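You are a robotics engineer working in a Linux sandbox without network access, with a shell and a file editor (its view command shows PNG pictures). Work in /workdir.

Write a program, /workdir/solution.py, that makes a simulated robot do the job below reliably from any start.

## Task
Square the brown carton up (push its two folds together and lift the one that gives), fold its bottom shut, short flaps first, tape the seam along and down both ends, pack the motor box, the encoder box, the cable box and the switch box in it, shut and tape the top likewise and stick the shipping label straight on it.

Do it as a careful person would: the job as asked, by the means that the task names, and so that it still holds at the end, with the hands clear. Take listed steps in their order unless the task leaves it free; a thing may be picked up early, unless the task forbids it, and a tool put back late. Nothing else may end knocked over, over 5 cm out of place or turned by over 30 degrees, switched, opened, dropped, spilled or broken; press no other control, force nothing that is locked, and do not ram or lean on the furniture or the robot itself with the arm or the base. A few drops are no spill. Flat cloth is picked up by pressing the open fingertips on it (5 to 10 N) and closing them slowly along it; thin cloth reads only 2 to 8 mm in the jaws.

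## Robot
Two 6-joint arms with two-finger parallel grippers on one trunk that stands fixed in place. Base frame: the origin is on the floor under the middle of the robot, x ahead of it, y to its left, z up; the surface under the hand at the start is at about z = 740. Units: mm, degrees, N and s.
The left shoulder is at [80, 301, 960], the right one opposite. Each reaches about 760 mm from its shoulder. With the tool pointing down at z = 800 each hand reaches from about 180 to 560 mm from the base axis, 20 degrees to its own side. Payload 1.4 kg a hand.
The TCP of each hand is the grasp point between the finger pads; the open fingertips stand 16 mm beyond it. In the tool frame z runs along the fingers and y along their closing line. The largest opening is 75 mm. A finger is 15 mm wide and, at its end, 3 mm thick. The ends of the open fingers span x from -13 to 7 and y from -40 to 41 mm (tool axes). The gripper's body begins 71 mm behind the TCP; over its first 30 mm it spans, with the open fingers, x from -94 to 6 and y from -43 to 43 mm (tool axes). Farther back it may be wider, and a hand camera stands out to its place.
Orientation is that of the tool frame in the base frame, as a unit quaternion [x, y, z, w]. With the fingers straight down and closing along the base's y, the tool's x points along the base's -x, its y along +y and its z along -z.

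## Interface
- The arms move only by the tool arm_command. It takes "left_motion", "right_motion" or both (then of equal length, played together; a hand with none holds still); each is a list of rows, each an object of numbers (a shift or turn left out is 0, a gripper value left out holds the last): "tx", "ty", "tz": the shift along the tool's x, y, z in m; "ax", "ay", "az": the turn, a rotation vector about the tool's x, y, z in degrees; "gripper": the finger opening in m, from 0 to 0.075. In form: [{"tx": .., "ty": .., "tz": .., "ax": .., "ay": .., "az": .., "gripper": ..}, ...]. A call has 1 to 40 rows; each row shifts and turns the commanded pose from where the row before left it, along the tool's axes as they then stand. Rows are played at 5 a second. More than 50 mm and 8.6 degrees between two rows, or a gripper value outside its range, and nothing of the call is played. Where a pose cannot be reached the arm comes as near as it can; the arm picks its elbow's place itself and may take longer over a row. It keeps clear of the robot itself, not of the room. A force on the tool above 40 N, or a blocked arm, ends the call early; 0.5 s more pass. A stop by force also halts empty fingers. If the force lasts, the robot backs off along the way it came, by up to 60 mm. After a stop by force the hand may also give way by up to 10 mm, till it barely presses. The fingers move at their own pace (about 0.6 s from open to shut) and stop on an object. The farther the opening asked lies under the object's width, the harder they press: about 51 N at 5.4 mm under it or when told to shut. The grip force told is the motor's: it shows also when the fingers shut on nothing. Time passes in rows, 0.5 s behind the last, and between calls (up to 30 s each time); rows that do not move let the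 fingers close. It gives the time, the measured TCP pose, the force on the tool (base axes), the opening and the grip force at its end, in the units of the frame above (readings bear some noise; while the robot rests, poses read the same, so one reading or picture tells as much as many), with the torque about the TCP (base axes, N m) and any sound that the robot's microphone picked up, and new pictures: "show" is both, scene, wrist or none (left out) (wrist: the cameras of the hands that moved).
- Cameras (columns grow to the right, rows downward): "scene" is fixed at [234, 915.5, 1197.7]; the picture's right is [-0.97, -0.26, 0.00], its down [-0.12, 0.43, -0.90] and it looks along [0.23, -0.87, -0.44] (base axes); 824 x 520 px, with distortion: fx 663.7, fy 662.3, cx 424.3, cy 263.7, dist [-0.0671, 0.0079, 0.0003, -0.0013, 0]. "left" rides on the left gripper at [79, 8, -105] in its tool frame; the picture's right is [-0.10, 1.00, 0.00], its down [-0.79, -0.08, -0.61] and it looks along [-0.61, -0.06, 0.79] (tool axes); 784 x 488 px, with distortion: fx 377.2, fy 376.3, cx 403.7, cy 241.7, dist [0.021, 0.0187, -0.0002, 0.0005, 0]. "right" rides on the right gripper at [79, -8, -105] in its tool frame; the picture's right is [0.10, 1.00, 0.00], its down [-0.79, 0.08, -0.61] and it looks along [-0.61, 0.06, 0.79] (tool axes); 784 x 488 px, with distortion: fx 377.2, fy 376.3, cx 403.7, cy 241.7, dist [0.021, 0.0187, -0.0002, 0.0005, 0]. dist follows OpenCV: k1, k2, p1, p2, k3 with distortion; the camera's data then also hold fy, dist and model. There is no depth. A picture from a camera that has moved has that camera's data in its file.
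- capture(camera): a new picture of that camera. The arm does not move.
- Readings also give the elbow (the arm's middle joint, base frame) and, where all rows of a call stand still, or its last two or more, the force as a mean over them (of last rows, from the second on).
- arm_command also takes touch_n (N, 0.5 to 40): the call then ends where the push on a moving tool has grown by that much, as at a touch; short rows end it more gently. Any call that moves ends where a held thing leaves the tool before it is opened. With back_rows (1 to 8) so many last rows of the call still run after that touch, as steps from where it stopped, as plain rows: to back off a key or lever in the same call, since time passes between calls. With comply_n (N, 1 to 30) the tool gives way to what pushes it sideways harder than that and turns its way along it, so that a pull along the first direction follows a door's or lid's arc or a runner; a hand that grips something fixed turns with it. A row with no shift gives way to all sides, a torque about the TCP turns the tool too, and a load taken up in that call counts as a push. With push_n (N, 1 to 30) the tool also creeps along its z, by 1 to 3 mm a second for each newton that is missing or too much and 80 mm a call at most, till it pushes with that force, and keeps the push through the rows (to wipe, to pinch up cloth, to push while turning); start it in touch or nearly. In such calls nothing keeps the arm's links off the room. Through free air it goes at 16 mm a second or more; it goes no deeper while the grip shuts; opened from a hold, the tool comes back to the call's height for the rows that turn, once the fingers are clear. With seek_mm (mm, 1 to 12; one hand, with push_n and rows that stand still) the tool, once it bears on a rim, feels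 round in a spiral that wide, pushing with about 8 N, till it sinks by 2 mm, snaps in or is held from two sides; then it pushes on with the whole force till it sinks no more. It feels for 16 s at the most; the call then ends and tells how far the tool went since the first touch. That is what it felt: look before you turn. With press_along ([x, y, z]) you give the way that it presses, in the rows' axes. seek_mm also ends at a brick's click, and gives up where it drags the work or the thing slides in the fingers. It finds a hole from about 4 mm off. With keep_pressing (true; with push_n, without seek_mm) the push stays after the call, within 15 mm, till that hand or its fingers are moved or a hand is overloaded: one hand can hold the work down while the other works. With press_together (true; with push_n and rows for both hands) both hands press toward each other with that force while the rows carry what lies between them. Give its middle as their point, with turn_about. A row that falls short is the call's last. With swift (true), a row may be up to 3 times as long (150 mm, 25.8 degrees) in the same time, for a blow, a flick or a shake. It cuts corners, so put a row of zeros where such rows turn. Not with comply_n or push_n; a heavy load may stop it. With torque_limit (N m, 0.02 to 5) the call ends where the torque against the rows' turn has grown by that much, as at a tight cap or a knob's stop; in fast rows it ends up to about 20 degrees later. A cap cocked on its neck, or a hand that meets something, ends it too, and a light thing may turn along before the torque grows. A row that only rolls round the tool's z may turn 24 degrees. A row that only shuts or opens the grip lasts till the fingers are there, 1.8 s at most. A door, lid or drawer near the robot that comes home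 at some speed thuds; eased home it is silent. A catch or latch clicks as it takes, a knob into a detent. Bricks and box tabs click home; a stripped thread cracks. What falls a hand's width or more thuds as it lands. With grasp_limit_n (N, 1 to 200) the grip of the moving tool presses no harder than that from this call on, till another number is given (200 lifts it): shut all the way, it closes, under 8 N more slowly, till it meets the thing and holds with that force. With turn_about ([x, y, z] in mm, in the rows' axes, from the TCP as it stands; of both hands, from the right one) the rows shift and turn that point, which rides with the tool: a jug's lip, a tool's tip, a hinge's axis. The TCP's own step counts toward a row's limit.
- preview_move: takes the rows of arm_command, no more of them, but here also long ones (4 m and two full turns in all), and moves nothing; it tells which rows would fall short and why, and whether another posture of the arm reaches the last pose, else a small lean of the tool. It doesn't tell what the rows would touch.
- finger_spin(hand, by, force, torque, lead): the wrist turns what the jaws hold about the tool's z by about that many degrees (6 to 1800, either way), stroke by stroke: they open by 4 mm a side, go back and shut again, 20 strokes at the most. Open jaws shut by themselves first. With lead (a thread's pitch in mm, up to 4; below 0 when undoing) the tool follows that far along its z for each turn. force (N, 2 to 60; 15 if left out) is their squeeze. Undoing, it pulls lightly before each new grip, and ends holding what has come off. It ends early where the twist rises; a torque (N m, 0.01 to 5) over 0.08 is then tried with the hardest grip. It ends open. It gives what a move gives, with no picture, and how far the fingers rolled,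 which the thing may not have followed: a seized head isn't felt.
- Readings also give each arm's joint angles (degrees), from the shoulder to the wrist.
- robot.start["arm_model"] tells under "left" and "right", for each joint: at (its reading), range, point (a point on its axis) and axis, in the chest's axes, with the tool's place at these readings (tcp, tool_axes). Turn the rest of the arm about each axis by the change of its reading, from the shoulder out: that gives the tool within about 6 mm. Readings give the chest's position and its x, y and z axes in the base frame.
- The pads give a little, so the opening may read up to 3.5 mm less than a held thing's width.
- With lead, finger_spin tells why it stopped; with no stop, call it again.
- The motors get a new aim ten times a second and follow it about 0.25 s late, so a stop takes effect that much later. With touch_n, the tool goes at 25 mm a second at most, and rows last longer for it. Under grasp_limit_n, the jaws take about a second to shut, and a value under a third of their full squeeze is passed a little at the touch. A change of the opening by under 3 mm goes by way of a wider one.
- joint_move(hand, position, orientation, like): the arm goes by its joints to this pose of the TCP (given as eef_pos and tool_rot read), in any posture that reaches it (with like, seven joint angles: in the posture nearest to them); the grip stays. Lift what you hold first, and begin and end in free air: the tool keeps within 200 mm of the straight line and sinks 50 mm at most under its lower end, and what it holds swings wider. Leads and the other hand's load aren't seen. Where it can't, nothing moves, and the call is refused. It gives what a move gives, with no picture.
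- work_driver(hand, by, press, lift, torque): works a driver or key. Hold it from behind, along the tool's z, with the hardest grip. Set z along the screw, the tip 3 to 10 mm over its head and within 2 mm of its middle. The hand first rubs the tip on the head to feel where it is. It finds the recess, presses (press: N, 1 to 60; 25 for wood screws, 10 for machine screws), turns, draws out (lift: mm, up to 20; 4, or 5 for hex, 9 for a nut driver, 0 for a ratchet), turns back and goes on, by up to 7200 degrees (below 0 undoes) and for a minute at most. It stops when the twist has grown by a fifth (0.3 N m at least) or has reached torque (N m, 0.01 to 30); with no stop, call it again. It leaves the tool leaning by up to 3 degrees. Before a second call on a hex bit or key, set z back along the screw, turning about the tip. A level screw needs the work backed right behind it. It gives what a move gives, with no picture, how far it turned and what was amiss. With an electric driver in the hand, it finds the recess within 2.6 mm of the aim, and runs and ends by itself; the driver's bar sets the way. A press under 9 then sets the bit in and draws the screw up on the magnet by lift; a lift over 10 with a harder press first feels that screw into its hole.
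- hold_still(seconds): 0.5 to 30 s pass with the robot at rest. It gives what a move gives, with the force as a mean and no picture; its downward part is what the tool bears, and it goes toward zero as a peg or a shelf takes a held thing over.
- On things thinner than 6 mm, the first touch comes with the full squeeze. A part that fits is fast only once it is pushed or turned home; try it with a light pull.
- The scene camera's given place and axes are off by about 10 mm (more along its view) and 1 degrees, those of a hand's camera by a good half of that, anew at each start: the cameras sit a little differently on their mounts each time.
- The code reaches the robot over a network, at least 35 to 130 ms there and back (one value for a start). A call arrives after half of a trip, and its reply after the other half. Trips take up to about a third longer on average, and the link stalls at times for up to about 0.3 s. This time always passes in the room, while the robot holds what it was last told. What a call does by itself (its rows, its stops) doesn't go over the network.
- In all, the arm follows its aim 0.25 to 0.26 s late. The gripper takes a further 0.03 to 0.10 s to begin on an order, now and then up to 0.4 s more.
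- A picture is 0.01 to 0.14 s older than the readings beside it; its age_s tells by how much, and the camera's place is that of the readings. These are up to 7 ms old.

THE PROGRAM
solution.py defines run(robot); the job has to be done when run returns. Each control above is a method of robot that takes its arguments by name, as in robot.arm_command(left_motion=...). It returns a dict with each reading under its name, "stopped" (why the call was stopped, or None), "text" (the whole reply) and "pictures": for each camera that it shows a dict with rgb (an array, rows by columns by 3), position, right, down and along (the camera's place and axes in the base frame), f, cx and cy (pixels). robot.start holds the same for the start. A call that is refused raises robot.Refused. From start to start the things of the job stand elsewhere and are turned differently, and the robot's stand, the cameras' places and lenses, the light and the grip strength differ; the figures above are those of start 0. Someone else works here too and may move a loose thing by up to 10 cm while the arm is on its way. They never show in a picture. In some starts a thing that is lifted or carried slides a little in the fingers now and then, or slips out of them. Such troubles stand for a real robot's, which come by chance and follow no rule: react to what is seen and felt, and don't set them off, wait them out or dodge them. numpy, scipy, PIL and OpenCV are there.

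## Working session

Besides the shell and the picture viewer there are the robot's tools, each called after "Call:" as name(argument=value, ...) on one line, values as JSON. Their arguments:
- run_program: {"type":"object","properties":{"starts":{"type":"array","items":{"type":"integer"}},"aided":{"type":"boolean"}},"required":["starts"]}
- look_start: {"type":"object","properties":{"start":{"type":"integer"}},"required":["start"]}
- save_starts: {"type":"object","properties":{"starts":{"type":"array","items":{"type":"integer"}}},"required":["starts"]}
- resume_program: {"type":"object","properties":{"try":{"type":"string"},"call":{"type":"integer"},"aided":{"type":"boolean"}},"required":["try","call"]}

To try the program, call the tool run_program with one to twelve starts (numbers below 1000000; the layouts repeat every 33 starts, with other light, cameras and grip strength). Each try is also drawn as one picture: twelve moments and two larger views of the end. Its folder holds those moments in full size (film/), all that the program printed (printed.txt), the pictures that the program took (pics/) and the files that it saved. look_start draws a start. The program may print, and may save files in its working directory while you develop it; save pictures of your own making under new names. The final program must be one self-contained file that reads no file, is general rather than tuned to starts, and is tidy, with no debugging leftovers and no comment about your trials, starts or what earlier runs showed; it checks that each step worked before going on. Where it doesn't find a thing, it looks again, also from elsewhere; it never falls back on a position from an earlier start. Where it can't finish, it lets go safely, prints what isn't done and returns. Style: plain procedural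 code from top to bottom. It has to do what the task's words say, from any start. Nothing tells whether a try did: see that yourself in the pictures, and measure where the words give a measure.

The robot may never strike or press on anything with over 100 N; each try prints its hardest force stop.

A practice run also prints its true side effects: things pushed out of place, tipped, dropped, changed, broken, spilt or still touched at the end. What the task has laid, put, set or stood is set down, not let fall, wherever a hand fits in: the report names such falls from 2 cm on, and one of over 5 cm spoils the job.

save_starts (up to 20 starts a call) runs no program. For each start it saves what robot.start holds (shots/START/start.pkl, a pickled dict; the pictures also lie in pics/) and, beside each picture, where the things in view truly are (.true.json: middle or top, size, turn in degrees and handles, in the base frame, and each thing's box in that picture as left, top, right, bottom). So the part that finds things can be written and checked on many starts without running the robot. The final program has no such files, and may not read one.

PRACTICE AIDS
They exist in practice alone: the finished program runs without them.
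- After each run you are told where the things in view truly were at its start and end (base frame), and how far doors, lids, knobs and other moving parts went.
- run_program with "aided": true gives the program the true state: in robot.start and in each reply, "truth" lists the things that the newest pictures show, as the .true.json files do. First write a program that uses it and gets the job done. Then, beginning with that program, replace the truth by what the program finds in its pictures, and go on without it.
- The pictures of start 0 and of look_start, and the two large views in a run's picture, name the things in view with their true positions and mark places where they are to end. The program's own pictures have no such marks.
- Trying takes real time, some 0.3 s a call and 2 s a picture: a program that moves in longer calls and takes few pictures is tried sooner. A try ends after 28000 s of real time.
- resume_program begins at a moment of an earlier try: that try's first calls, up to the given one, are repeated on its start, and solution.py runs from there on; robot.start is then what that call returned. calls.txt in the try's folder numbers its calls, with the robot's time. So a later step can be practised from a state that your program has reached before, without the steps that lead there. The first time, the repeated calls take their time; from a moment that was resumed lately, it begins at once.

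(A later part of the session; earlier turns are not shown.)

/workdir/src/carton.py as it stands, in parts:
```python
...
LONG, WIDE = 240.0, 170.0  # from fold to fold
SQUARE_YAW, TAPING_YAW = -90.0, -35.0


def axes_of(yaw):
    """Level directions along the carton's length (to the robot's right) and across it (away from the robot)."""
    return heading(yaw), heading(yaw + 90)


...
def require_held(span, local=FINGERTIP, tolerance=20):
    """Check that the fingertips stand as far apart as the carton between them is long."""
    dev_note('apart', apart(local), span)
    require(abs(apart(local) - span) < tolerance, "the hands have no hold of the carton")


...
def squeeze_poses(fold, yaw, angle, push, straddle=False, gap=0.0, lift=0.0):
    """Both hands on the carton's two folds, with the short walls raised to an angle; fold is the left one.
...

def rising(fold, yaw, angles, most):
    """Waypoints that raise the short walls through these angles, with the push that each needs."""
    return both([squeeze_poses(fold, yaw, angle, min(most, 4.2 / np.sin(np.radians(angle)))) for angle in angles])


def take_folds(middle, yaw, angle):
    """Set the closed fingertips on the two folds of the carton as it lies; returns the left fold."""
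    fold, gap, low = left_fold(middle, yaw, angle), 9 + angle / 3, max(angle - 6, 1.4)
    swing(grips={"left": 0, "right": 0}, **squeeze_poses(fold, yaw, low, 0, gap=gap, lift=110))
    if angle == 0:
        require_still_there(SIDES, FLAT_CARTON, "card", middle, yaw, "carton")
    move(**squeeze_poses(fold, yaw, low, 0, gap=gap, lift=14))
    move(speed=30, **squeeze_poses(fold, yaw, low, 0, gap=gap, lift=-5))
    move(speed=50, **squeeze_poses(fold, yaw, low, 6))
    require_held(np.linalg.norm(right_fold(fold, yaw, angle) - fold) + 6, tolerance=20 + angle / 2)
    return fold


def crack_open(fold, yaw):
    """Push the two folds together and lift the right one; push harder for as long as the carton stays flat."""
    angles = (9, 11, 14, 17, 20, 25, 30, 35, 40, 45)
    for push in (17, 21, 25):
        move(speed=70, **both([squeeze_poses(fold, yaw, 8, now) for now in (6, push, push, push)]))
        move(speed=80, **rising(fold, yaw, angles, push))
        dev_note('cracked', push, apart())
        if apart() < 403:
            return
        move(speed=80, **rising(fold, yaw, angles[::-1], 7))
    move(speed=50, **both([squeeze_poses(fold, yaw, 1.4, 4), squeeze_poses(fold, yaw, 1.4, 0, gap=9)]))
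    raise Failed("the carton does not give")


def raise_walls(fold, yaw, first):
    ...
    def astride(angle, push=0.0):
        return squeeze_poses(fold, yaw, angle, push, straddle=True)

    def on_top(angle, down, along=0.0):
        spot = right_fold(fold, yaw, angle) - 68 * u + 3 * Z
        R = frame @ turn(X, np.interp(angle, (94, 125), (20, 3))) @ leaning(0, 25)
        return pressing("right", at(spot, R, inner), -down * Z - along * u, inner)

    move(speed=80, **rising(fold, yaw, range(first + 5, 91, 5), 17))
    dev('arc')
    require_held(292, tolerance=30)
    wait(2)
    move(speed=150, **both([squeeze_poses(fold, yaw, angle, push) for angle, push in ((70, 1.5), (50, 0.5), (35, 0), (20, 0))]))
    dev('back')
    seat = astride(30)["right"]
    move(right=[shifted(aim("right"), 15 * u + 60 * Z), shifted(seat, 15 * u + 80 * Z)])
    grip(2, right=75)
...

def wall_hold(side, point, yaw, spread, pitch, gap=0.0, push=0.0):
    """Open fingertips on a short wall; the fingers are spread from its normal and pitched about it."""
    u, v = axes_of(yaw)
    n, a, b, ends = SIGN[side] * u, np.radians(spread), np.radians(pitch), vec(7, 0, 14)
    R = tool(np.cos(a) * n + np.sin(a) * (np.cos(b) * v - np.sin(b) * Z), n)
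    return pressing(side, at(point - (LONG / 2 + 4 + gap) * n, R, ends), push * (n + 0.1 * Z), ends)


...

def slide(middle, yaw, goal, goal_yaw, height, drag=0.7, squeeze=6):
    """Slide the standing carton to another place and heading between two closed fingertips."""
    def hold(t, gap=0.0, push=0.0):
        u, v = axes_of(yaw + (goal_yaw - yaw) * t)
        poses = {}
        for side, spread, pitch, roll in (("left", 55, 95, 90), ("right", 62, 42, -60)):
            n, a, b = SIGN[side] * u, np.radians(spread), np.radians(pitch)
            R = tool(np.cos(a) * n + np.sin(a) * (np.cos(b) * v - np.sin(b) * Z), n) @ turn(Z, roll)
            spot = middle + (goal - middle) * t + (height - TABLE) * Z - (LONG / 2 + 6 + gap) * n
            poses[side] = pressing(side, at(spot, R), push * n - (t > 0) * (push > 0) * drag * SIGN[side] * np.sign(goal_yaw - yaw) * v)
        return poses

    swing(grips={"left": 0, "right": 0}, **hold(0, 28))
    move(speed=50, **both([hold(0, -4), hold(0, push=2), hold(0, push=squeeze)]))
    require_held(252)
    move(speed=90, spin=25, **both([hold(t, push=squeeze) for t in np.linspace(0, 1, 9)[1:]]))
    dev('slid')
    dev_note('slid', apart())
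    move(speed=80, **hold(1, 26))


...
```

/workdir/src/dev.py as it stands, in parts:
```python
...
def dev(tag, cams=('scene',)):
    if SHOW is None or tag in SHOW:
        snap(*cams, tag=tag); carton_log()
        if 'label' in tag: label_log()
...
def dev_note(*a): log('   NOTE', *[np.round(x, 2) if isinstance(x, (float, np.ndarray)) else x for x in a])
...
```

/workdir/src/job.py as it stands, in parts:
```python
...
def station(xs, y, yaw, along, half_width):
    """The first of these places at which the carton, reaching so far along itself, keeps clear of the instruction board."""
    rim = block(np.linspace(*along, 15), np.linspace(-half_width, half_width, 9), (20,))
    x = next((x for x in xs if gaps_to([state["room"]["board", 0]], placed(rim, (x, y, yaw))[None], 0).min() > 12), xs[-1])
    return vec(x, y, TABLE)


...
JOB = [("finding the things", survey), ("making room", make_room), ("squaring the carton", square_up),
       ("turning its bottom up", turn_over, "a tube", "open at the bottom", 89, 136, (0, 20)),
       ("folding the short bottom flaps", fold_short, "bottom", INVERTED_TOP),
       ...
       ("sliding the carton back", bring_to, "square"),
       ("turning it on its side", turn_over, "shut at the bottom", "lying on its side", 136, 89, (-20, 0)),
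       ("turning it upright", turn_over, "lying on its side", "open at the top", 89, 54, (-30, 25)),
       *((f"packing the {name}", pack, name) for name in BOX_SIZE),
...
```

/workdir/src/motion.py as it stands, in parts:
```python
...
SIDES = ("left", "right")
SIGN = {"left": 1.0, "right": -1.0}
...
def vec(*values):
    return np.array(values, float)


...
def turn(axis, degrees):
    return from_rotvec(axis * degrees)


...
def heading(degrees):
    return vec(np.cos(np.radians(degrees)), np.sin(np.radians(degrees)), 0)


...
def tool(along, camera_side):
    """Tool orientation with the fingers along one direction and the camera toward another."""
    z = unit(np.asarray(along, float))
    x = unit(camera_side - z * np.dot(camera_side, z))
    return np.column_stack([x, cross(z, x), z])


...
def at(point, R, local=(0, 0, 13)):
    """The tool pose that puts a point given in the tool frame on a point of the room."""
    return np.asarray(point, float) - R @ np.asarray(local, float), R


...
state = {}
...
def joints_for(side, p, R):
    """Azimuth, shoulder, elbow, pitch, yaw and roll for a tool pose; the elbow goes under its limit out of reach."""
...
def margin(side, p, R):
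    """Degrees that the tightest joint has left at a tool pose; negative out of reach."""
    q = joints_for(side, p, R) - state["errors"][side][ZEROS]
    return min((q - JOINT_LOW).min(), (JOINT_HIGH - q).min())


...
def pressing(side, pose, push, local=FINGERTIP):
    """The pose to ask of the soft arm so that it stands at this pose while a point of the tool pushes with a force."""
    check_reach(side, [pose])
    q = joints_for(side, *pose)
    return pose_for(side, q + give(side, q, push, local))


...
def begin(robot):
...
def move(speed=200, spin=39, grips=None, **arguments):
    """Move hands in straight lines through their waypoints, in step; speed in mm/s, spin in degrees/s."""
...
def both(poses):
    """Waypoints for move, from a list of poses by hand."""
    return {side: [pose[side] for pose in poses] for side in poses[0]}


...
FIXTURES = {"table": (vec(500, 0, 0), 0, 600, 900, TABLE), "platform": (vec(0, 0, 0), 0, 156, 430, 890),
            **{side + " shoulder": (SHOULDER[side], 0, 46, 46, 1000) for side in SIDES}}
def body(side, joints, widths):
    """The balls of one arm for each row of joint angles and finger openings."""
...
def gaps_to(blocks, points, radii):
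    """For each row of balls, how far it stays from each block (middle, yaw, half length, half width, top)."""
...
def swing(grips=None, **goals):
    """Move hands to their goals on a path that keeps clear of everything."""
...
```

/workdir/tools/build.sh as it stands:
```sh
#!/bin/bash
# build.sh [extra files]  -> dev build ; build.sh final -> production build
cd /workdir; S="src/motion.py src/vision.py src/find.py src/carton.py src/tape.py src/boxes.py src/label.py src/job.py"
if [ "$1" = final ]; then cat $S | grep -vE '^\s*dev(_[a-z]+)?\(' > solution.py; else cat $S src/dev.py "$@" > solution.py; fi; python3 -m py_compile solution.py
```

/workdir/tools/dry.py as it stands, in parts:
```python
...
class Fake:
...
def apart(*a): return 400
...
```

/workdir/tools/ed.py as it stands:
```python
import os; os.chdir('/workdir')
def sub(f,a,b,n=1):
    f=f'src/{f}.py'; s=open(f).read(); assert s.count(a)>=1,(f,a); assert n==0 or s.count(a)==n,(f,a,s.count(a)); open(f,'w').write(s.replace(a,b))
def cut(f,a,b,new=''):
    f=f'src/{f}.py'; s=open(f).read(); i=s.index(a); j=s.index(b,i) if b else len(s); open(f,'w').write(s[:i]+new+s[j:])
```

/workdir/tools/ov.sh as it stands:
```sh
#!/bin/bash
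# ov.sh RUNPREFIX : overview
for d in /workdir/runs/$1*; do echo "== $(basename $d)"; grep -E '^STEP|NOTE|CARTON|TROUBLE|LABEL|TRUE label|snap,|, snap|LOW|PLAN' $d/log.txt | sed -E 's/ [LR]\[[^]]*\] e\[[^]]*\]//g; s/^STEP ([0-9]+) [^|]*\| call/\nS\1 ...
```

```bash
cd /workdir; tools/ov.sh 091 700; grep -E 'crack_open|take_folds|drag_flat|cracked' runs/091_start6/log.txt | head -22 | cut -c1-190
```

```text
== 091_start0
;S0 # 0 t=0.0 rt=0
S1 # 37 t=42.5 rt=118; still there [-0.4 -2.2 -0.6] 0.97 0.91; gun width 21.8
S2 # 53 t=68.3 rt=156; C[438.3 64.6] -117.0 err u 1.6 v -1.6 yaw 0.0; C[399.5 -18. ] -85.7 err u 0.2 v -1.9 yaw -0.7; still there [ 0.8 -1.7 0.7] 0.87 0.99; apart 413.73 416.0; cracked 17 407.19; cracked 21 408.35; cracked 25 408.5; TROUBLE Failed('the carton does not give') ['square_up:1943', 'crack_open:1189']; C[398.5 -10.8] -85.5 err u 1.1 v -1.0 yaw -0.5; C[401. -35.6] -92.9 err u 1.8 v -1.5 yaw 0.1; still there [ 0.7 -0.6 0.4] 0.87 0.99; apart 413.41 416.0; cracked 17 407.1; cracked 21 408.39; cracked 25 407.5; TROUBLE Failed('the carton does not give') ['square_up:1943', 'crack_open:1189']; C[402.6 -27.3] -92.7 err u 1.6 v -0.8 yaw 0.3; still there [ 0.1 -0.9 0.5] 0.87 0.99; apart 414
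S3 # 145 t=228.0 rt=422; apart 248.91 248; apart 248.36 248; C[392. 22.] -88.9 err u -2.6 v -0.9 yaw 0.1
S4 # 154 t=258.0 rt=466; C[392.7 21.1] -88.2 err u 1.0 v -1.4 yaw -0.2; flaps open 0.03
S5 # 163 t=274.4 rt=491; apart 253.23 252; slid 250.83; C[403.2 -9.3] -36.9 err u -2.5 v 1.5 yaw -2.9; held flaps -4.75 -1.8; C[406.2 -3.8] -33.0 err u -3.4 v 2.7 yaw -1.0; still there [ 1.4 -4.6 -0.2] 0.86 0.87; gun width 22.0; C[406.9 -8.3] -35.2 err u -0.6 v 1.5 yaw -3.2; flaps half shut 0.03
S6 # 219 t=404.0 rt=727; apart 250.69 252; slid 253.4; C[400. 24.2] -88.7 err u -2.1 v 0.1 yaw -0.7
S7 # 226 t=423.3 rt=754; apart 249.77 248; apart 249.74 248; C[466.3 30.7] -83.4 err u -0.5 v -40.3 yaw -0.4
S8 # 235 t=450.5 rt=794; apart 247.98 248; apart 246.8 248; C[399.4 24. ] -90.6 err u -3.0 v 122.3 yaw -0.6
S9 # 244 t=478.9 rt=830; TROUBLE Failed('a move was stopped: stopped in row 3 (left hand): the arm was blocked; the commanded pose is now the measured one') ['pack:2007', 'lower_into_carton:1746', 'move:284', 'play:2155', 'play:269']; C[439.6 -66. ] -88.3 err u 0.4 v 121.3 yaw -1.3; apart 251.78 252; slid 253.22; C[400.6 27.7] -90.6 err u -5.1 v 121.6 yaw -0.6; TROUBLE Failed('a move was stopped: stopped in row 3 (left hand): the arm was blocked; the commanded pose is now the measured one') ['pack:2007', 'lower_into_carton:1746', 'move:284', 'play:2155', 'play:269']; C[444.5 -67.3] -89.2 err u -0.9 v 121.3 yaw -1.2; apart 251.34 252; slid 252.92; C[401.2 28. ] -90.0 err u -4.4 v 122.1 yaw -0

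== 091_start6
;S0 # 0 t=0.0 rt=0
S1 # 37 t=42.6 rt=117; still there [-1. -0.5 -0.8] 0.88 0.97; gun width 21.8
S2 # 63 t=85.8 rt=180; C[492.7 -36.2] -94.7 ; C[440.1 -33.1] -90.2 ; still there [ 2.9 -0.3 1.4] 0.86 0.99; apart 414.89 416.0; cracked 17 408.34; cracked 21 408.67; cracked 25 408.45; TROUBLE Failed('the carton does not give') ['square_up:1943', 'crack_open:1189']; C[441.2 -25.6] -90.2 ; still there [ 2.7 -0.4 1.5] 0.86 0.99; apart 414.4 416.0; cracked 17 409.6; cracked 21 407.82; cracked 25 408.06; TROUBLE Failed('the carton does not give') ['square_up:1943', 'crack_open:1189']; C[442.2 -18.5] -90.4 ; C[435.8 -31.7] -89.3 ; still there [ 2.5 -0. 1.6] 0.85 0.99; apart 414.91 416.0; cracked 17 408.66; cracked 21 408.93; cracked 25 408.47; TROUBLE Failed('the carton does not give') ['square_u

#67 t=92.6 drag_flat L[502.   94.3 818.1] e[-0.7  0.6  3.3] F[-3.9  0.6  0.8] w0.0 R[ 480.6 -164.2  815. ] e[-3.   1.1  0.3] F[-3.6 -2.3 -0.2] w0.0 
#68 t=94.8 drag_flat L[502.   94.4 766.5] e[18.9 -9.  22.6] F[ 1.6 -0.6  4.4] w0.0 R[ 482.3 -163.   766.5] e[12.4  6.7 18. ] F[-1.4 -0.1  7.4] w0.0 
#69 t=96.8 drag_flat L[437.3  93.7 764.6] e[ 32.  -11.   17.5] F[ 5.4 -2.6  4.5] w0.0 R[ 438.  -160.1  767.9] e[34.2 11.5 19.2] F[-0.1 -0.2  9.2] w0.0 
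#70 t=98.3 drag_flat L[435.4  98.4 812.3] e[-1.7  4.5 -2.4] F[-0.7  0.3 -1.8] w0.0 R[ 434.1 -163.7  811. ] e[-3.1  0.5 -3.7] F[-3.9 -1.7 -0.5] w0.0 
#74 t=105.2 take_folds L[438.2 190.7 862.7] e[-2.6  1.5  1.8] F[-2.1 -0.7  1.1] w0.0 R[ 437.7 -250.9  862.6] e[-1.8  1.2  0.5] F[-2.   0.3 -0.2] w0.0 
#77 t=106.9 take_folds L[441.7 190.2 768.7] e[1.  1.  3.8] F[-0.5  0.8  1.2] w0.0 R[ 439.5 -248.7  768.3] e[-0.1  3.4  2.2] F[-3.3 -0.8  2.2] w0.0 
#78 t=108.3 take_folds L[441.3 190.2 752.8] e[0.5 1.  6.9] F[-0.1  0.8  3. ] w0.0 R[ 440.7 -249.9  754.7] e[1.2 2.2 7.6] F[0.2 1.1 4.8] w0.0 
#79 t=109.7 take_folds L[441.8 178.9 753.3] e[ 4.3 18.7  3.9] F[0.4 5.7 4.7] w0.0 R[ 440.4 -241.   755.2] e[ -2.4 -28.1   2. ] F[-1.6 -6.8  1.3] w0.0 
#80 t=111.9 crack_open L[441.6 174.9 754.3] e[  6.9  60.1 -17.3] F[-0.1 14.7  2.7] w0.0 R[ 438.2 -235.9  769.4] e[ -6.2 -79.6  -9.8] F[ -0.9 -16.2  -0.5] w0.0 
#81 t=114.5 crack_open L[443.2 191.5 753.7] e[ 4.3 29.6 -9.7] F[-0.4  6.  -0.6] w0.0 R[ 437.7 -211.3  858.5] e[ -3.  -41.3  -5.7] F[-4.2 -8.2  1.1] w0.0 
   NOTE cracked 17 408.34
#82 t=117.1 crack_open L[442.9 188.7 753.3] e[ 5.2 33.2  1.3] F[-0.2  9.2  6.1] w0.0 R[ 440.1 -227.8  776.4] e[ -2.8 -21.9   1.2] F[ 1.1 -6.3  0.7] w0.0 
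#83 t=119.5 crack_open L[443.  183.2 754.5] e[ 10.7  83.7 -26.3] F[-0.6 20.2  4.3] w0.0 R[ 440.  -223.5  773.6] e[ -3.6 -86.7 -10. ] F[ -1.2 -17.2   1.2] w0.0 
#84 t=122.3 crack_open L[442.2 191.7 753.8] e[ 3.3 29.7 -9.6] F[-1.6  8.  -0.7] w0.0 R[ 436.6 -211.5  857.8] e[ -4.  -41.5  -6.3] F[-1.9 -8.8  1.1] w0.0 
   NOTE cracked 21 408.67
#85 t=125.0 crack_open L[442.4 188.7 753.5] e[ 4.7 33.2  1.6] F[ 0.6 10.2  4.9] w0.0 R[ 439.5 -227.4  776.8] e[ -3.4 -21.5   1.6] F[-0.6 -5.   1.1] w0.0 
#86 t=127.6 crack_open L[442.4 182.5 754.6] e[ 13.   97.6 -35.9] F[-2.2 24.9  3.5] w0.0 R[ 439.3 -221.6  774. ] e[  -2.9 -104.   -15.2] F[ -1.8 -21.2   2.5] w0.0 
#87 t=130.4 crack_open L[442.1 192.6 754. ] e[ 3.2 30.6 -9.5] F[-0.1  8.1  0.6] w0.0 R[ 435.8 -210.3  857.8] e[ -4.8 -40.4  -6.3] F[-0.7 -8.   0.5] w0.0 
   NOTE cracked 25 408.45
#88 t=133.0 crack_open L[442.1 189.8 753.3] e[ 4.5 34.3  1.3] F[-2.9  8.5  5.4] w0.0 R[ 440.2 -226.7  776.4] e[ -2.8 -20.8   1.1] F[-1.5 -3.9 -0.3] w0.0 
#89 t=134.8 crack_open L[442.4 192.8 753.6] e[1.7 3.6 2.7] F[-1.1 -0.2  1. ] w0.0 R[ 441.5 -242.9  755.1] e[2.  9.2 3. ] F[-0.9  1.9  1.4] w0.0 
   TROUBLE Failed('the carton does not give') ['square_up:1943', 'crack_open:1189']
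```

```bash
cd /workdir; grep -E 'crack_open|take_folds|drag_flat|cracked|raise_w' runs/091_start0/log.txt | sed -n '1,14p;27,50p' | cut -c1-190
```

```text
#57 t=74.0 drag_flat L[495.1 180.4 818.9] e[-3.2  0.3  4.1] F[ 3.8 -1.5 -0.3] w0.0 R[381.6 -49.6 819.4] e[0.4 0.3 4.8] F[-2.7 -2.3 -0.1] w0.0 
#58 t=75.9 drag_flat L[496.1 179.7 763.9] e[13.4 -5.2 17.1] F[ 0.1 -0.6  4.3] w0.0 R[379.3 -49.3 766.5] e[ 7.5  8.  15.9] F[0.2 0.3 7.2] w0.0 
#59 t=78.9 drag_flat L[387.7  98.7 763. ] e[ 8.5  5.9 12.9] F[ 3.6 -1.7  3.3] w0.0 R[ 411.3 -161.   767.7] e[19.6 21.  15.1] F[2.1 3.3 6.1] w0.0 
#60 t=80.5 drag_flat L[398.6  97.4 814.9] e[-3.4  3.6  0.3] F[ 0.4 -1.2 -1.4] w0.0 R[ 398.2 -163.5  812.7] e[-4.   0.6 -2. ] F[-1.6 -1.1 -0.3] w0.0 
#64 t=87.3 take_folds L[382.2 205.5 866.5] e[-0.7  1.9  5.6] F[-0.3 -0.8  0.6] w0.0 R[ 414.  -236.3  864.7] e[-1.8  0.1  2.5] F[3.2 0.9 0. ] w0.0 
#67 t=89.0 take_folds L[382.6 204.7 769.7] e[-0.4  1.1  4.9] F[-0.3  0.8  0.3] w0.0 R[ 416.5 -235.7  771.5] e[0.7 0.7 5.4] F[-2.4  0.6  1.6] w0.0 
#68 t=90.4 take_folds L[382.1 204.1 751.6] e[-0.9  0.5  5.7] F[ 0.  -0.4  2.2] w0.0 R[ 417.2 -235.5  753.9] e[1.4 0.9 6.7] F[ 1.1 -0.6  2.2] w0.0 
#69 t=91.8 take_folds L[381.7 192.2 752.2] e[-2.8 15.2  0.6] F[0.3 5.8 1.4] w0.0 R[ 415.3 -225.2  754.3] e[ -0.6 -27.3   1.2] F[-1.2 -6.8  0.3] w0.0 
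#70 t=94.0 crack_open L[381.8 189.8 752.7] e[ -7.3  54.3 -21.9] F[-0.8 14.8 -0.2] w0.0 R[ 413.5 -220.5  769.9] e[  0.4 -77.6  -8.7] F[  1.9 -15.6   0.9] w0.0 
#71 t=96.5 crack_open L[382.2 206.6 752.6] e[ -2.6  27.8 -11.3] F[-0.2  7.5 -1.1] w0.0 R[ 412.3 -193.4  859.6] e[  1.8 -38.2  -4.7] F[ 4.  -7.3  0.9] w0.0 
   NOTE cracked 17 407.19
#72 t=99.2 crack_open L[383.2 202.8 752.1] e[-2.2 30.  -2. ] F[0.7 9.6 4.2] w0.0 R[ 415.1 -212.3  777.4] e[ -0.4 -21.3   2.3] F[ 0.2 -5.5  0.8] w0.0 
#73 t=101.5 crack_open L[384.3 198.5 753. ] e[ -4.9  77.1 -31.1] F[-1.2 20.4  3.1] w0.0 R[ 413.  -208.9  773.2] e[  2.1 -84.9  -9.7] F[  1.3 -17.4   1.8] w0.0 
#74 t=104.1 crack_open L[381.2 206.8 752.3] e[ -3.7  28.  -11.6] F[-0.6  6.3 -1.1] w0.0 R[ 409.9 -194.   860.4] e[ -0.7 -38.9  -3.9] F[ 1.9 -8.6  1. ] w0.0 
#98 t=142.4 take_folds L[409.7 186.5 861.7] e[-2.7  0.1  0.9] F[-2.   1.5  0.4] w0.0 R[ 387.8 -254.3  863.9] e[-2.   0.   1.8] F[-2.5 -0.1 -0.3] w0.0 
#101 t=144.1 take_folds L[412.8 185.5 766.3] e[ 0.5 -0.9  1.4] F[-2.2  0.6  2.1] w0.0 R[ 392.2 -254.1  766.9] e[2.4 0.2 0.8] F[ 0.6 -0.3  1.2] w0.0 
#102 t=145.4 take_folds L[413.6 185.2 751.2] e[ 1.2 -1.2  5.3] F[-1.4 -0.8  2.5] w0.0 R[ 391.8 -254.2  753.5] e[2.  0.1 6.3] F[-1.4 -0.2  3.6] w0.0 
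#103 t=147.0 take_folds L[414.  175.1 751.5] e[ 6.1 17.1  1.9] F[3.8 5.  3.1] w0.0 R[ 391.8 -242.6  754. ] e[ -5.2 -25.8   0.3] F[ 0.2 -5.9  0. ] w0.0 
#104 t=149.2 crack_open L[414.1 172.6 752.2] e[ 11.2  58.9 -19.3] F[-0.7 15.8  1.1] w0.0 R[ 392.1 -238.6  768.1] e[-12.9 -75.4 -12.9] F[ -1.1 -16.2   0.4] w0.0 
#105 t=151.8 crack_open L[413.8 186.4 751.8] e[  4.7  26.8 -11.5] F[-1.4  6.5 -0.4] w0.0 R[ 390.6 -213.9  858.2] e[ -5.8 -39.9  -7. ] F[-1.  -7.5  1.6] w0.0 
   NOTE cracked 17 407.1
#106 t=154.4 crack_open L[413.8 184.1 751.6] e[ 6.  30.7 -0.6] F[1.1 9.6 6.3] w0.0 R[ 394.4 -231.5  776.5] e[ -3.3 -21.4   0.6] F[-0.4 -5.1  0.3] w0.0 
#107 t=156.8 crack_open L[414.6 179.9 752. ] e[ 14.6  81.1 -28.5] F[-0.8 22.6  3.2] w0.0 R[ 393.6 -228.1  773.6] e[-13.1 -83.6 -12.6] F[ -0.8 -17.6   1.9] w0.0 
#108 t=159.5 crack_open L[413.5 189.6 751.3] e[  4.3  29.9 -12.1] F[-4.1  6.6  0.7] w0.0 R[ 391.1 -211.9  858.7] e[ -5.3 -37.8  -6.6] F[ 2.  -7.1  0.3] w0.0 
   NOTE cracked 21 408.39
#109 t=162.1 crack_open L[413.2 186.2 751.1] e[ 5.5 32.8 -1. ] F[ 1.1 10.   5. ] w0.0 R[ 393.9 -229.2  776.3] e[ -3.8 -19.1   0.4] F[-0.9 -4.7  0.4] w0.0 
#110 t=164.7 crack_open L[415.1 180.5 752.7] e[ 18.7  96.  -37.5] F[ 0.2 25.4  4.2] w0.0 R[ 393.7 -224.2  773.7] e[-13.9 -98.  -18.6] F[ -2.4 -21.3   2.7] w0.0 
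#111 t=167.5 crack_open L[414.2 188.2 751.5] e[  5.   28.6 -11.9] F[ 3.4  7.8 -1.4] w0.0 R[ 392.7 -212.6  858.1] e[ -3.6 -38.5  -7.2] F[-0.3 -9.   0.9] w0.0 
   NOTE cracked 25 407.5
#112 t=170.2 crack_open L[413.8 185.2 751.4] e[ 6.  31.8 -0.8] F[0.7 7.7 5.7] w0.0 R[ 394.1 -230.4  776.5] e[ -3.5 -20.3   0.6] F[-3.3 -3.6  0.9] w0.0 
#113 t=172.0 crack_open L[414.2 187.4 752. ] e[1.9 1.  1.1] F[ 2.5 -0.1 -1.1] w0.0 R[ 393.  -248.1  753.9] e[3.2 6.2 1.8] F[-1.6  1.   1.5] w0.0 
   TROUBLE Failed('the carton does not give') ['square_up:1943', 'crack_open:1189']
#125 t=187.1 take_folds L[410.8 194.8 861.7] e[-2.4  0.1  0.8] F[ 0.1  0.3 -0.5] w0.0 R[ 390.  -246.1  862. ] e[-2.2  0.1 -0.1] F[-5.  -0.6  0.1] w0.0 
#128 t=188.9 take_folds L[413.8 193.9 768.4] e[ 0.5 -0.8  3.5] F[-1.1  0.2  1.8] w0.0 R[ 394.5 -246.7  768.5] e[ 2.3 -0.6  2.4] F[0.7 0.6 0.4] w0.0 
#129 t=190.3 take_folds L[414.5 194.2 751.2] e[ 1.2 -0.5  5.3] F[-0.2 -0.2  4. ] w0.0 R[ 393.8 -245.7  753.5] e[1.7 0.5 6.4] F[-2.7  0.3  3.8] w0.0 
#130 t=191.8 take_folds L[414.5 180.7 751.3] e[ 5.9 14.5  1.7] F[-1.3  5.1  4.2] w0.0 R[ 393.2 -237.8  754.2] e[ -6.4 -29.6   0.3] F[-1.8 -7.   0.7] w0.0 
#131 t=193.9 crack_open L[414.7 177.5 752.4] e[ 11.3  55.5 -18.8] F[ 2.2 14.8  0.4] w0.0 R[ 392.6 -233.5  769.1] e[-15.2 -79.6 -12.5] F[ -0.8 -16.8   0.6] w0.0 
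#132 t=196.6 crack_open L[412.8 189.5 752.3] e[  2.8  21.6 -10.9] F[-1.   3.8 -1.8] w0.0 R[ 396.4 -190.9  860.4] e[ -2.2 -25.3  -4.9] F[-4.  -5.7  0.5] w0.0 
```

```bash
cd /workdir; sed -n '/^STEP 7/,/^STEP 9/p' runs/091_start0/log.txt | cut -c1-200; sed -n '/^STEP 7/,/^STEP 9/p' runs/086_start4/log.txt | cut -c1-200 | head -12; cat > tools/mont.py <<'E'
import sys,cv2,numpy as np,glob
out,cols,w=sys.argv[1],int(sys.argv[2]),int(sys.argv[3]); fs=[f for a in sys.argv[4:] for f in sorted(glob.glob(a))]
ims=[]
for f in fs:
    i=cv2.imread(f); i=cv2.resize(i,(w,int(w*0.625)),interpolation=cv2.INTER_AREA); cv2.putText(i,f.split('/')[-1][:-4],(4,14),0,0.45,(0,255,255),1); ims.append(i)
while len(ims)%cols: ims.append(np.zeros_like(ims[0]))
cv2.imwrite(out,np.vstack([np.hstack(ims[k:k+cols]) for k in range(0,len(ims),cols)]))
E
ls tools
```

```text
STEP 7 turning it on its side | call 226 t=423.3 rt=754 cpu=34
#229 t=429.8 quarter_turn L[374.3 218.2 937.1] e[0.4 0.  0.1] F[0.5 0.2 2.3] w75.1 R[ 385.9 -170.3  938. ] e[3.3 0.5 1. ] F[1.4 0.  0.4] w75.1 
#230 t=430.8 quarter_turn L[374.3 193.2 878.9] e[-0.2  2.1  1.9] F[0.6 2.  1.7] w75.1 R[ 386.3 -143.4  879.2] e[4.2 0.4 2.1] F[ 0.4 -0.3  1.9] w75.1 
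#231 t=432.1 quarter_turn L[370.8 163.  881.6] e[ 4.1  9.  -0.2] F[-1.7  6.7  2.2] w74.9 R[ 384.4 -117.6  882.6] e[ 11.8 -11.4  -0. ] F[ 0.9 -7.1  1.7] w75.1 
   NOTE apart 249.77 248
#232 t=437.8 quarter_turn L[400.9 160.8 873.1] e[ 0.4 12.  -6.9] F[-2.5  5.9 -0.1] w75.1 R[ 400.8 -119.1  873.2] e[  0.6 -10.5  -7.4] F[-3.7 -5.1  0.1] w75.1 
#233 t=439.1 quarter_turn L[405.9 161.3 866.4] e[ 5.5 12.5 11.4] F[1.5 8.8 2. ] w75.1 R[ 407.2 -119.6  868.2] e[  7.  -11.   12.6] F[-0.1 -7.9  3.8] w75.1 
   NOTE apart 249.74 248
#234 t=441.9 quarter_turn L[398.3 250.1 938.3] e[-1.2  0.5 -2.7] F[ 2.6  1.6 -0.3] w75.1 R[ 401.9 -208.1  939.2] e[ 2.4  1.5 -1.7] F[ 3.1 -0.7 -0.8] w75.1 
#235 t=450.5 look_from L[ 289.9  228.9 1053.9] e[ 1.6 -0.3 -0.6] F[1.7 0.3 0.2] w75.1 R[ 289.1 -187.7 1053.3] e[ 1.5  1.  -1.3] F[-1.5 -1.4 -2.9] w75.1 
snap s067_findcarton_left call 236
snap s068_findcarton_right call 237
   FIT card [466.3  30.7 -83.4] sd [0.4 0.7 0.3] share 0.65 views 2
   CARTON lying on its side [466.3  30.7] -83.4 err u -0.5 v -40.3 yaw -0.4
   TRUE c[506.0, 38.0, 792.0] yaw-83.0 tilt90 bato=1 frto=-0 lebo=90 leto=0 lewa=88 ribo=90 rito=0
STEP 8 turning it upright | call 235 t=450.5 rt=794 cpu=35
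#238 t=457.8 quarter_turn L[413.5 220.6 914.6] e[ 1.2  0.3 -0.4] F[-0.3 -0.4  1.3] w75.1 R[ 458.1 -164.9  915.9] e[0.8 1.3 0.9] F[-0.3  0.3  1.9] w75.1 
#239 t=458.8 quarter_turn L[415.7 195.3 856.6] e[0.3 1.9 1.6] F[-1.1  1.4  2.4] w75.1 R[ 456.5 -139.2  858.3] e[2.4 0.2 3.3] F[-0.8 -0.4  2.3] w75.1 
#240 t=460.1 quarter_turn L[417.3 166.6 860.3] e[ 6.1 12.4 -0.5] F[-0.9  6.3  1. ] w74.9 R[ 450.7 -110.6  860.7] e[ 11.  -12.1   0.5] F[ 1.5 -6.8 -0.2] w75.1 
   NOTE apart 247.98 248
#241 t=465.8 quarter_turn L[429.6 160.  851.5] e[ 1.2 17.3 -9.8] F[-4.6  6.3  0.7] w75.1 R[ 428.3 -116.5  854.6] e[  0.  -14.1  -7.2] F[ 2.8 -6.9 -2.2] w75.1 
#242 t=467.2 quarter_turn L[428.5 159.4 829.3] e[ 0.  16.7 -7. ] F[-1.5  4.9 -0.3] w75.1 R[ 429.  -116.6  831.3] e[  0.6 -14.2  -5.5] F[-4.8 -2.9  0.8] w75.1 
   NOTE apart 246.8 248
#243 t=470.1 quarter_turn L[424.6 248.4 917.3] e[ 1.1 -0.1 -2.2] F[2.4 0.6 0. ] w75.1 R[ 424.6 -208.   917.3] e[ 1.1  0.6 -2.2] F[ 4.1 -0.6 -0.6] w75.1 
#244 t=478.9 look_from L[ 289.3  231.8 1054.5] e[ 1.9  0.6 -2.2] F[ 0.5  1.1 -0.2] w75.1 R[ 286.7 -188.8 1056.7] e[0.1 2.  0. ] F[-0.8  0.2 -1. ] w75.1 
snap s069_findcarton_left call 245
snap s070_findcarton_right call 246
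   FIT card [399.4  24.  -90.6] sd [0.4 0.7 0.3] share 0.68 views 2
   CARTON open at the top [399.4  24. ] -90.6 err u -3.0 v 122.3 yaw -0.6
   TRUE c[364.0, 24.0, 742.0] yaw-90.0 tilt0 babo=90 bato=1 lebo=90 leto=2 lewa=88 ribo=90 rito=0
STEP 9 packing the motor box | call 244 t=478.9 rt=830 cpu=36
STEP 7 turning it on its side | call 233 t=387.7 rt=636 cpu=36
#236 t=394.5 quarter_turn L[381.7 213.7 937.7] e[ 1.4 -2.2  0.7] F[ 0.1  0.4 -1. ] w75.1 R[ 387.5 -169.5  937.9] e[0.4 3.5 0.9] F[ 2.5 -1.2 -0.2] w74.9 
#237 t=395.4 quarter_turn L[381.9 187.4 879.7] e[ 1.1 -1.6  2.7] F[-1.6  0.5  1.2] w75.1 R[ 385.8 -143.6  878.4] e[-0.8  2.4  1.4] F[ 0.4 -0.4  1.8] w74.9 
#238 t=396.8 quarter_turn L[383.  162.1 881.3] e[10.4 11.  -0.3] F[-1.2  9.9  1.5] w75.1 R[ 390.1 -121.   881.4] e[ 13.  -13.5  -1.4] F[  0.3 -11.4   0.4] w74.7 
snap s086_held_scene call 239
   TRUE c[327.0, 21.0, 876.0] yaw-88.0 tilt90 babo=90 bato=1 frbo=90 frto=-2 lebo=90 leto=-0 lewa=88 ribo=91 rito=1
   NOTE apart 252.16 248
#240 t=402.5 quarter_turn L[399.3 162.7 873.1] e[-1.1 14.3 -6.9] F[-2.4  7.5  0.4] w75.1 R[ 401.2 -120.7  869.9] e[  1.3 -12.7 -11. ] F[-5.3 -6.6  0.7] w74.9 
#241 t=403.9 quarter_turn L[399.9 162.4 858.5] e[-0.6 14.1  3.6] F[-4.1 10.1  4. ] w75.1 R[ 405.  -121.1  859.1] e[  5.  -13.1   3.3] F[-1.1 -9.1  3.7] w74.9 
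snap s087_down_scene call 242
   TRUE c[402.0, 24.0, 920.0] yaw-90.0 tilt173 babo=90 bato=1 frbo=90 frto=-1 lebo=90 leto=-0 lewa=88 ribo=90 rito=1
#243 t=406.8 quarter_turn L[399.9 248.  938.7] e[ 0.4 -1.6 -2.2] F[ 1.8  1.5 -0.4] w75.1 R[ 399.9 -206.1  938. ] e[ 0.4  3.4 -3. ] F[ 3.7  0.  -0.8] w74.9 
body.py
build.sh
build_old.sh
calib.py
calib2.py
camfit.py
crop.py
dry.py
dryall.sh
ed.py
iks2.py
iksearch.py
kin.py
last.sh
mont.py
montage.py
off.py
ortho.py
ov.sh
s_carry.py
s_common.py
s_flap.py
s_gun.py
s_hold.py
s_hold2.py
s_hold3.py
s_look.py
s_pack.py
s_tape.py
s_turn.py
stiff.py
tapesearch.py
tapesearch2.py
tops.py
turnsearch.py
```

```bash
cd /workdir; grep -h -B1 CARTON runs/091_start0/log.txt runs/086_start4/log.txt | grep -E 'FIT|CARTON' | sed -E 's/.*share ([0-9.]+).*/\1/; s/ *CARTON ([a-z ]+) .*/\1;/' | tr '\n' ' '; cat > /tmp/t5.py <<'E'
import sys; sys.argv=sys.argv[:1]
exec(open('/workdir/tools/dry.py').read())
EV=[]; LOW={}; PICS=[0]
f=Fake(); begin(f)
def test(x,y,below,ahead,grasp,b0,s0,s1):
    middle=vec(x,y,740); yaw=-90; M=[];Gp=[];Gc=[]
    for t,lift,gap,push in [(0,60,55,0),(0,0,28,0)]+[(t,10,0,8) for t in np.linspace(0,1,7)]+[(1,-3,0,8),(1,0,25,0)]:
        a=np.radians(90*t); point=middle+(vec(x,20,740)-middle)*t+(below*np.cos(a)+ahead*np.sin(a)+lift)*Z+turn(heading(yaw),-90*t)@(grasp[0]*heading(0)+grasp[1]*Z)
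        for side in SIDES:
            P=wall_hold(side,point,yaw,s0+(s1-s0)*t,b0+90*t,gap,push); M.append(margin(side,*P))
            P=wall_hold(side,point,yaw,s0+(s1-s0)*t,b0+90*t,gap,0); B,r=body(side,joints_for(side,*P)[None],vec(0))
            Gp.append(gaps_to([FIXTURES['table'],FIXTURES['platform']],B,r).min()); Gc.append((abs(B[0,18:,1]-point[1])-r[18:]-124)[:12].min())
    return round(min(M)),int(np.argmin(M)),round(min(Gp)),round(min(Gc))
for name,args in (('t1old',(89,136,(0,20),30,34,34)),('t1',(89,136,(-45,0),30,34,34)),('t2old',(136,89,(-20,0),30,34,34)),('t2',(136,89,(-55,-13),30,34,34)),('t3old',(89,54,(-30,25),30,34,48)),('t3',(89,54,(-46,0),30,34,48)),('t3b',(89,54,(-46,0),30,34,34))):
    print(name,[test(x,y,*args) for x in (375,400,435) for y in ((20,60) if 't1' in name else (20,))])
E
python3 /tmp/t5.py
```

```text
0.99 flat; 1.00 flat; 1.00 flat; 1.00 flat; 1.00 flat; 0.28 a tube; 0.82 open at the bottom; 0.81 half shut at the bottom; 0.91 half shut at the bottom; 0.91 shut at the bottom; 0.83 shut at the bottom; 0.69 shut at the bottom; 0.65 lying on its side; 0.68 open at the top; 0.71 open at the top; 0.66 open at the top; 0.72 open at the top; 0.71 open at the top; 0.73 open at the top; 0.68 open at the top; 1.00 flat; 1.00 flat; 1.00 flat; 0.76 a tube; 0.92 open at the bottom; 0.81 half shut at the bottom; 0.87 half shut at the bottom; 0.80 shut at the bottom; 0.84 shut at the bottom; 0.70 shut at the bottom; 0.74 lying on its side; 0.83 open at the top; 0.90 open at the top; 0.87 open at the top; 0.86 open at the top; 0.83 open at the top; 0.90 open at the top; 0.70 half shut at the top; 0.77 half shut at the top; 0.70 shut at the top; 0.67 shut at the top; 0.68 shut at the top; 0.62 shut at the top; t1old [(11, 20, 57, 71), (11, 5, 57,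 71), (7, 20, 57, 71), (7, 20, 57, 71), (1, 20, 57, 71), (1, 20, 57, 71)]
t1 [(-1, 5, 21, 71), (-7, 5, 19, 71), (3, 20, 37, 71), (1, 5, 37, 71), (-2, 20, 37, 71), (-2, 20, 37, 71)]
t2old [(17, 5, 59, 71), (14, 20, 59, 71), (8, 20, 59, 71)]
t2 [(8, 5, 28, 71), (11, 20, 48, 71), (6, 20, 71, 71)]
t3old [(11, 5, 43, 59), (10, 20, 62, 59), (2, 20, 62, 59)]
t3 [(-1, 5, 20, 59), (6, 5, 37, 59), (6, 20, 37, 59)]
t3b [(-1, 5, 20, 71), (6, 5, 37, 71), (10, 20, 37, 71)]
```

```bash
cd /workdir; python3 - <<'E'
s=open('/tmp/t5.py').read()
s=s[:s.index("for name,args")]+'''
for name,args in (('t1',(89,136,(-45,0))),('t2',(136,89,(-55,-13))),('t3',(89,54,(-46,0)))):
  for sp in (34,40):
    print(name,sp,[test(x,y,*args,30+(410-x)/5,sp,sp)[:3] for x in (360,380,400,435) for y in ((20,60) if 't1' in name else (20,))])
'''
exec(s)
E
```

```text
t1 34 [(0, 20, 24), (0, 20, 18), (0, 20, 35), (0, 20, 31), (1, 20, 37), (1, 20, 37), (3, 20, 37), (3, 5, 37)]
t1 40 [(-2, 20, 19), (-2, 20, 11), (-1, 20, 26), (-1, 20, 20), (0, 20, 36), (0, 20, 32), (2, 20, 43), (1, 5, 43)]
t2 34 [(8, 20, 40), (8, 20, 44), (9, 20, 52), (11, 20, 71)]
t2 40 [(5, 5, 40), (7, 20, 40), (8, 20, 43), (10, 20, 57)]
t3 34 [(12, 5, 23), (11, 5, 34), (9, 5, 37), (6, 5, 37)]
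t3 40 [(8, 5, 18), (10, 5, 25), (7, 5, 35), (4, 5, 43)]
```

```bash
cd /workdir; python3 - <<'E'
exec(open('/workdir/tools/ed.py').read())
cut('carton','def wall_hold','def slide','''def wall_hold(side, point, yaw, pitch, gap=0.0, push=0.0):
    """Closed fingertips on a short wall; the fingers stand 34 degrees off its normal and are pitched about it."""
    u, v = axes_of(yaw)
    n, a, b = SIGN[side] * u, np.radians(34), np.radians(pitch)
    R = tool(np.cos(a) * n + np.sin(a) * (np.cos(b) * v - np.sin(b) * Z), n)
    return pressing(side, at(point - (LONG / 2 + 4 + gap) * n, R, FINGER_EDGE), push * (n + 0.12 * Z), FINGER_EDGE)


def quarter_turn(middle, yaw, below, ahead, grasp):
    """Take the carton by its short walls and roll it away from the robot by 90 degrees, onto the station.

    below and ahead tell how far it reaches from its walls' middle, grasp where it is held (ahead, up): level with
    its centre of mass and behind it, so that it ends hanging the right way even if it swivels between the fingertips."""
    def hold(t, lift=0.0, gap=0.0, push=0.0, ease=0.0):
        a, heading_now = np.radians(90 * t), yaw + (SQUARE_YAW - yaw) * t
        point = middle + (state["square"] - middle) * t + (below * np.cos(a) + ahead * np.sin(a) + lift) * Z
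        point = point + turn(heading(heading_now), -90 * t) @ (grasp[0] * heading(heading_now + 90) + grasp[1] * Z)
        pitch = np.interp(middle[0], (360, 435), (40, 26)) + 82 * t - ease
        return {side: wall_hold(side, point, heading_now, pitch, gap, push) for side in SIDES}

    swing(grips={"left": 0, "right": 0}, **hold(0, 60, 55))
    move(**hold(0, 0, 28))
    move(speed=60, **hold(0, push=8))
    dev('held')
    require_held(248, FINGER_EDGE)
    move(speed=120, spin=30, **both([hold(t, 12, push=8) for t in np.linspace(0, 1, 13)]))
    dev('turned')
    move(speed=40, **hold(1, -5, push=8))
    dev('down')
    require_held(248, FINGER_EDGE)
    move(speed=80, **both([hold(1, 0, 25), hold(1, 25, 55, ease=15), hold(1, 70, 90, ease=40)]))


''')
sub('carton','SQUARE_YAW, TAPING_YAW = -90.0, -35.0\n','SQUARE_YAW, TAPING_YAW = -90.0, -35.0\nFINGER_EDGE = vec(7, 0, 14)\n')
sub('job','89, 136, (0, 20))','89, 136, (-45, 0))'); sub('job','136, 89, (-20, 0))','136, 89, (-55, -13))'); sub('job','89, 54, (-30, 25))','89, 54, (-46, 0))')
cut('carton','def rising','def take_folds','''def rising(fold, yaw, angles, most, torque):
    """Waypoints that raise the short walls through these angles, pushing so as to put this torque (N m) on the folds."""
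    return both([squeeze_poses(fold, yaw, angle, min(most, 10 * torque / np.sin(np.radians(angle)))) for angle in angles])


''')
cut('carton','    angles = (9, 11, 14','    move(speed=50, **both([squeeze_poses(fold, yaw, 1.4, 4)','''    for push, torque in ((21, 0.68), (25, 0.85)):
        move(speed=70, **both([squeeze_poses(fold, yaw, 8, now) for now in (6, push, push, push)]))
        move(speed=40, **rising(fold, yaw, (11, 14, 17, 20, 23, 26), push, torque))
        dev('26')
        move(speed=80, **rising(fold, yaw, (30, 35, 40, 45), push, 0.6))
        dev_note('cracked', push, apart())
        if apart() < 400:
            return
        move(speed=80, **rising(fold, yaw, (35, 25, 15, 8), 7, torque))
''')
sub('carton','range(first + 5, 91, 5), 17))','range(first + 5, 91, 5), 17, 0.45))')
E
cat > exp/q1.py <<'E'
SHOW = ('trouble', 'near90', 'far80', 'tape_over', 'tape_wall', 'label_free', '26', 'turned', 'down')
E
python3 tools/dry.py 4 6 19; tools/build.sh exp/q1.py
```

```text
4 FAIL squaring the carton: the carton does not give t=84 pics 9 cpu 1 400.0 430.0 G[ 354. -493.]54 m>[400. 350.] c~[604. 295.] {}
6 FAIL squaring the carton: the carton does not give t=75 pics 7 cpu 1 435.0 430.0 G[ 507. -461.]54 m>[400. 350.] {}
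19 FAIL squaring the carton: the carton does not give t=85 pics 8 cpu 2 395.0 415.0 G[ 352. -499.]54 e>[400. 350.] m>[400. 450.] {}
```

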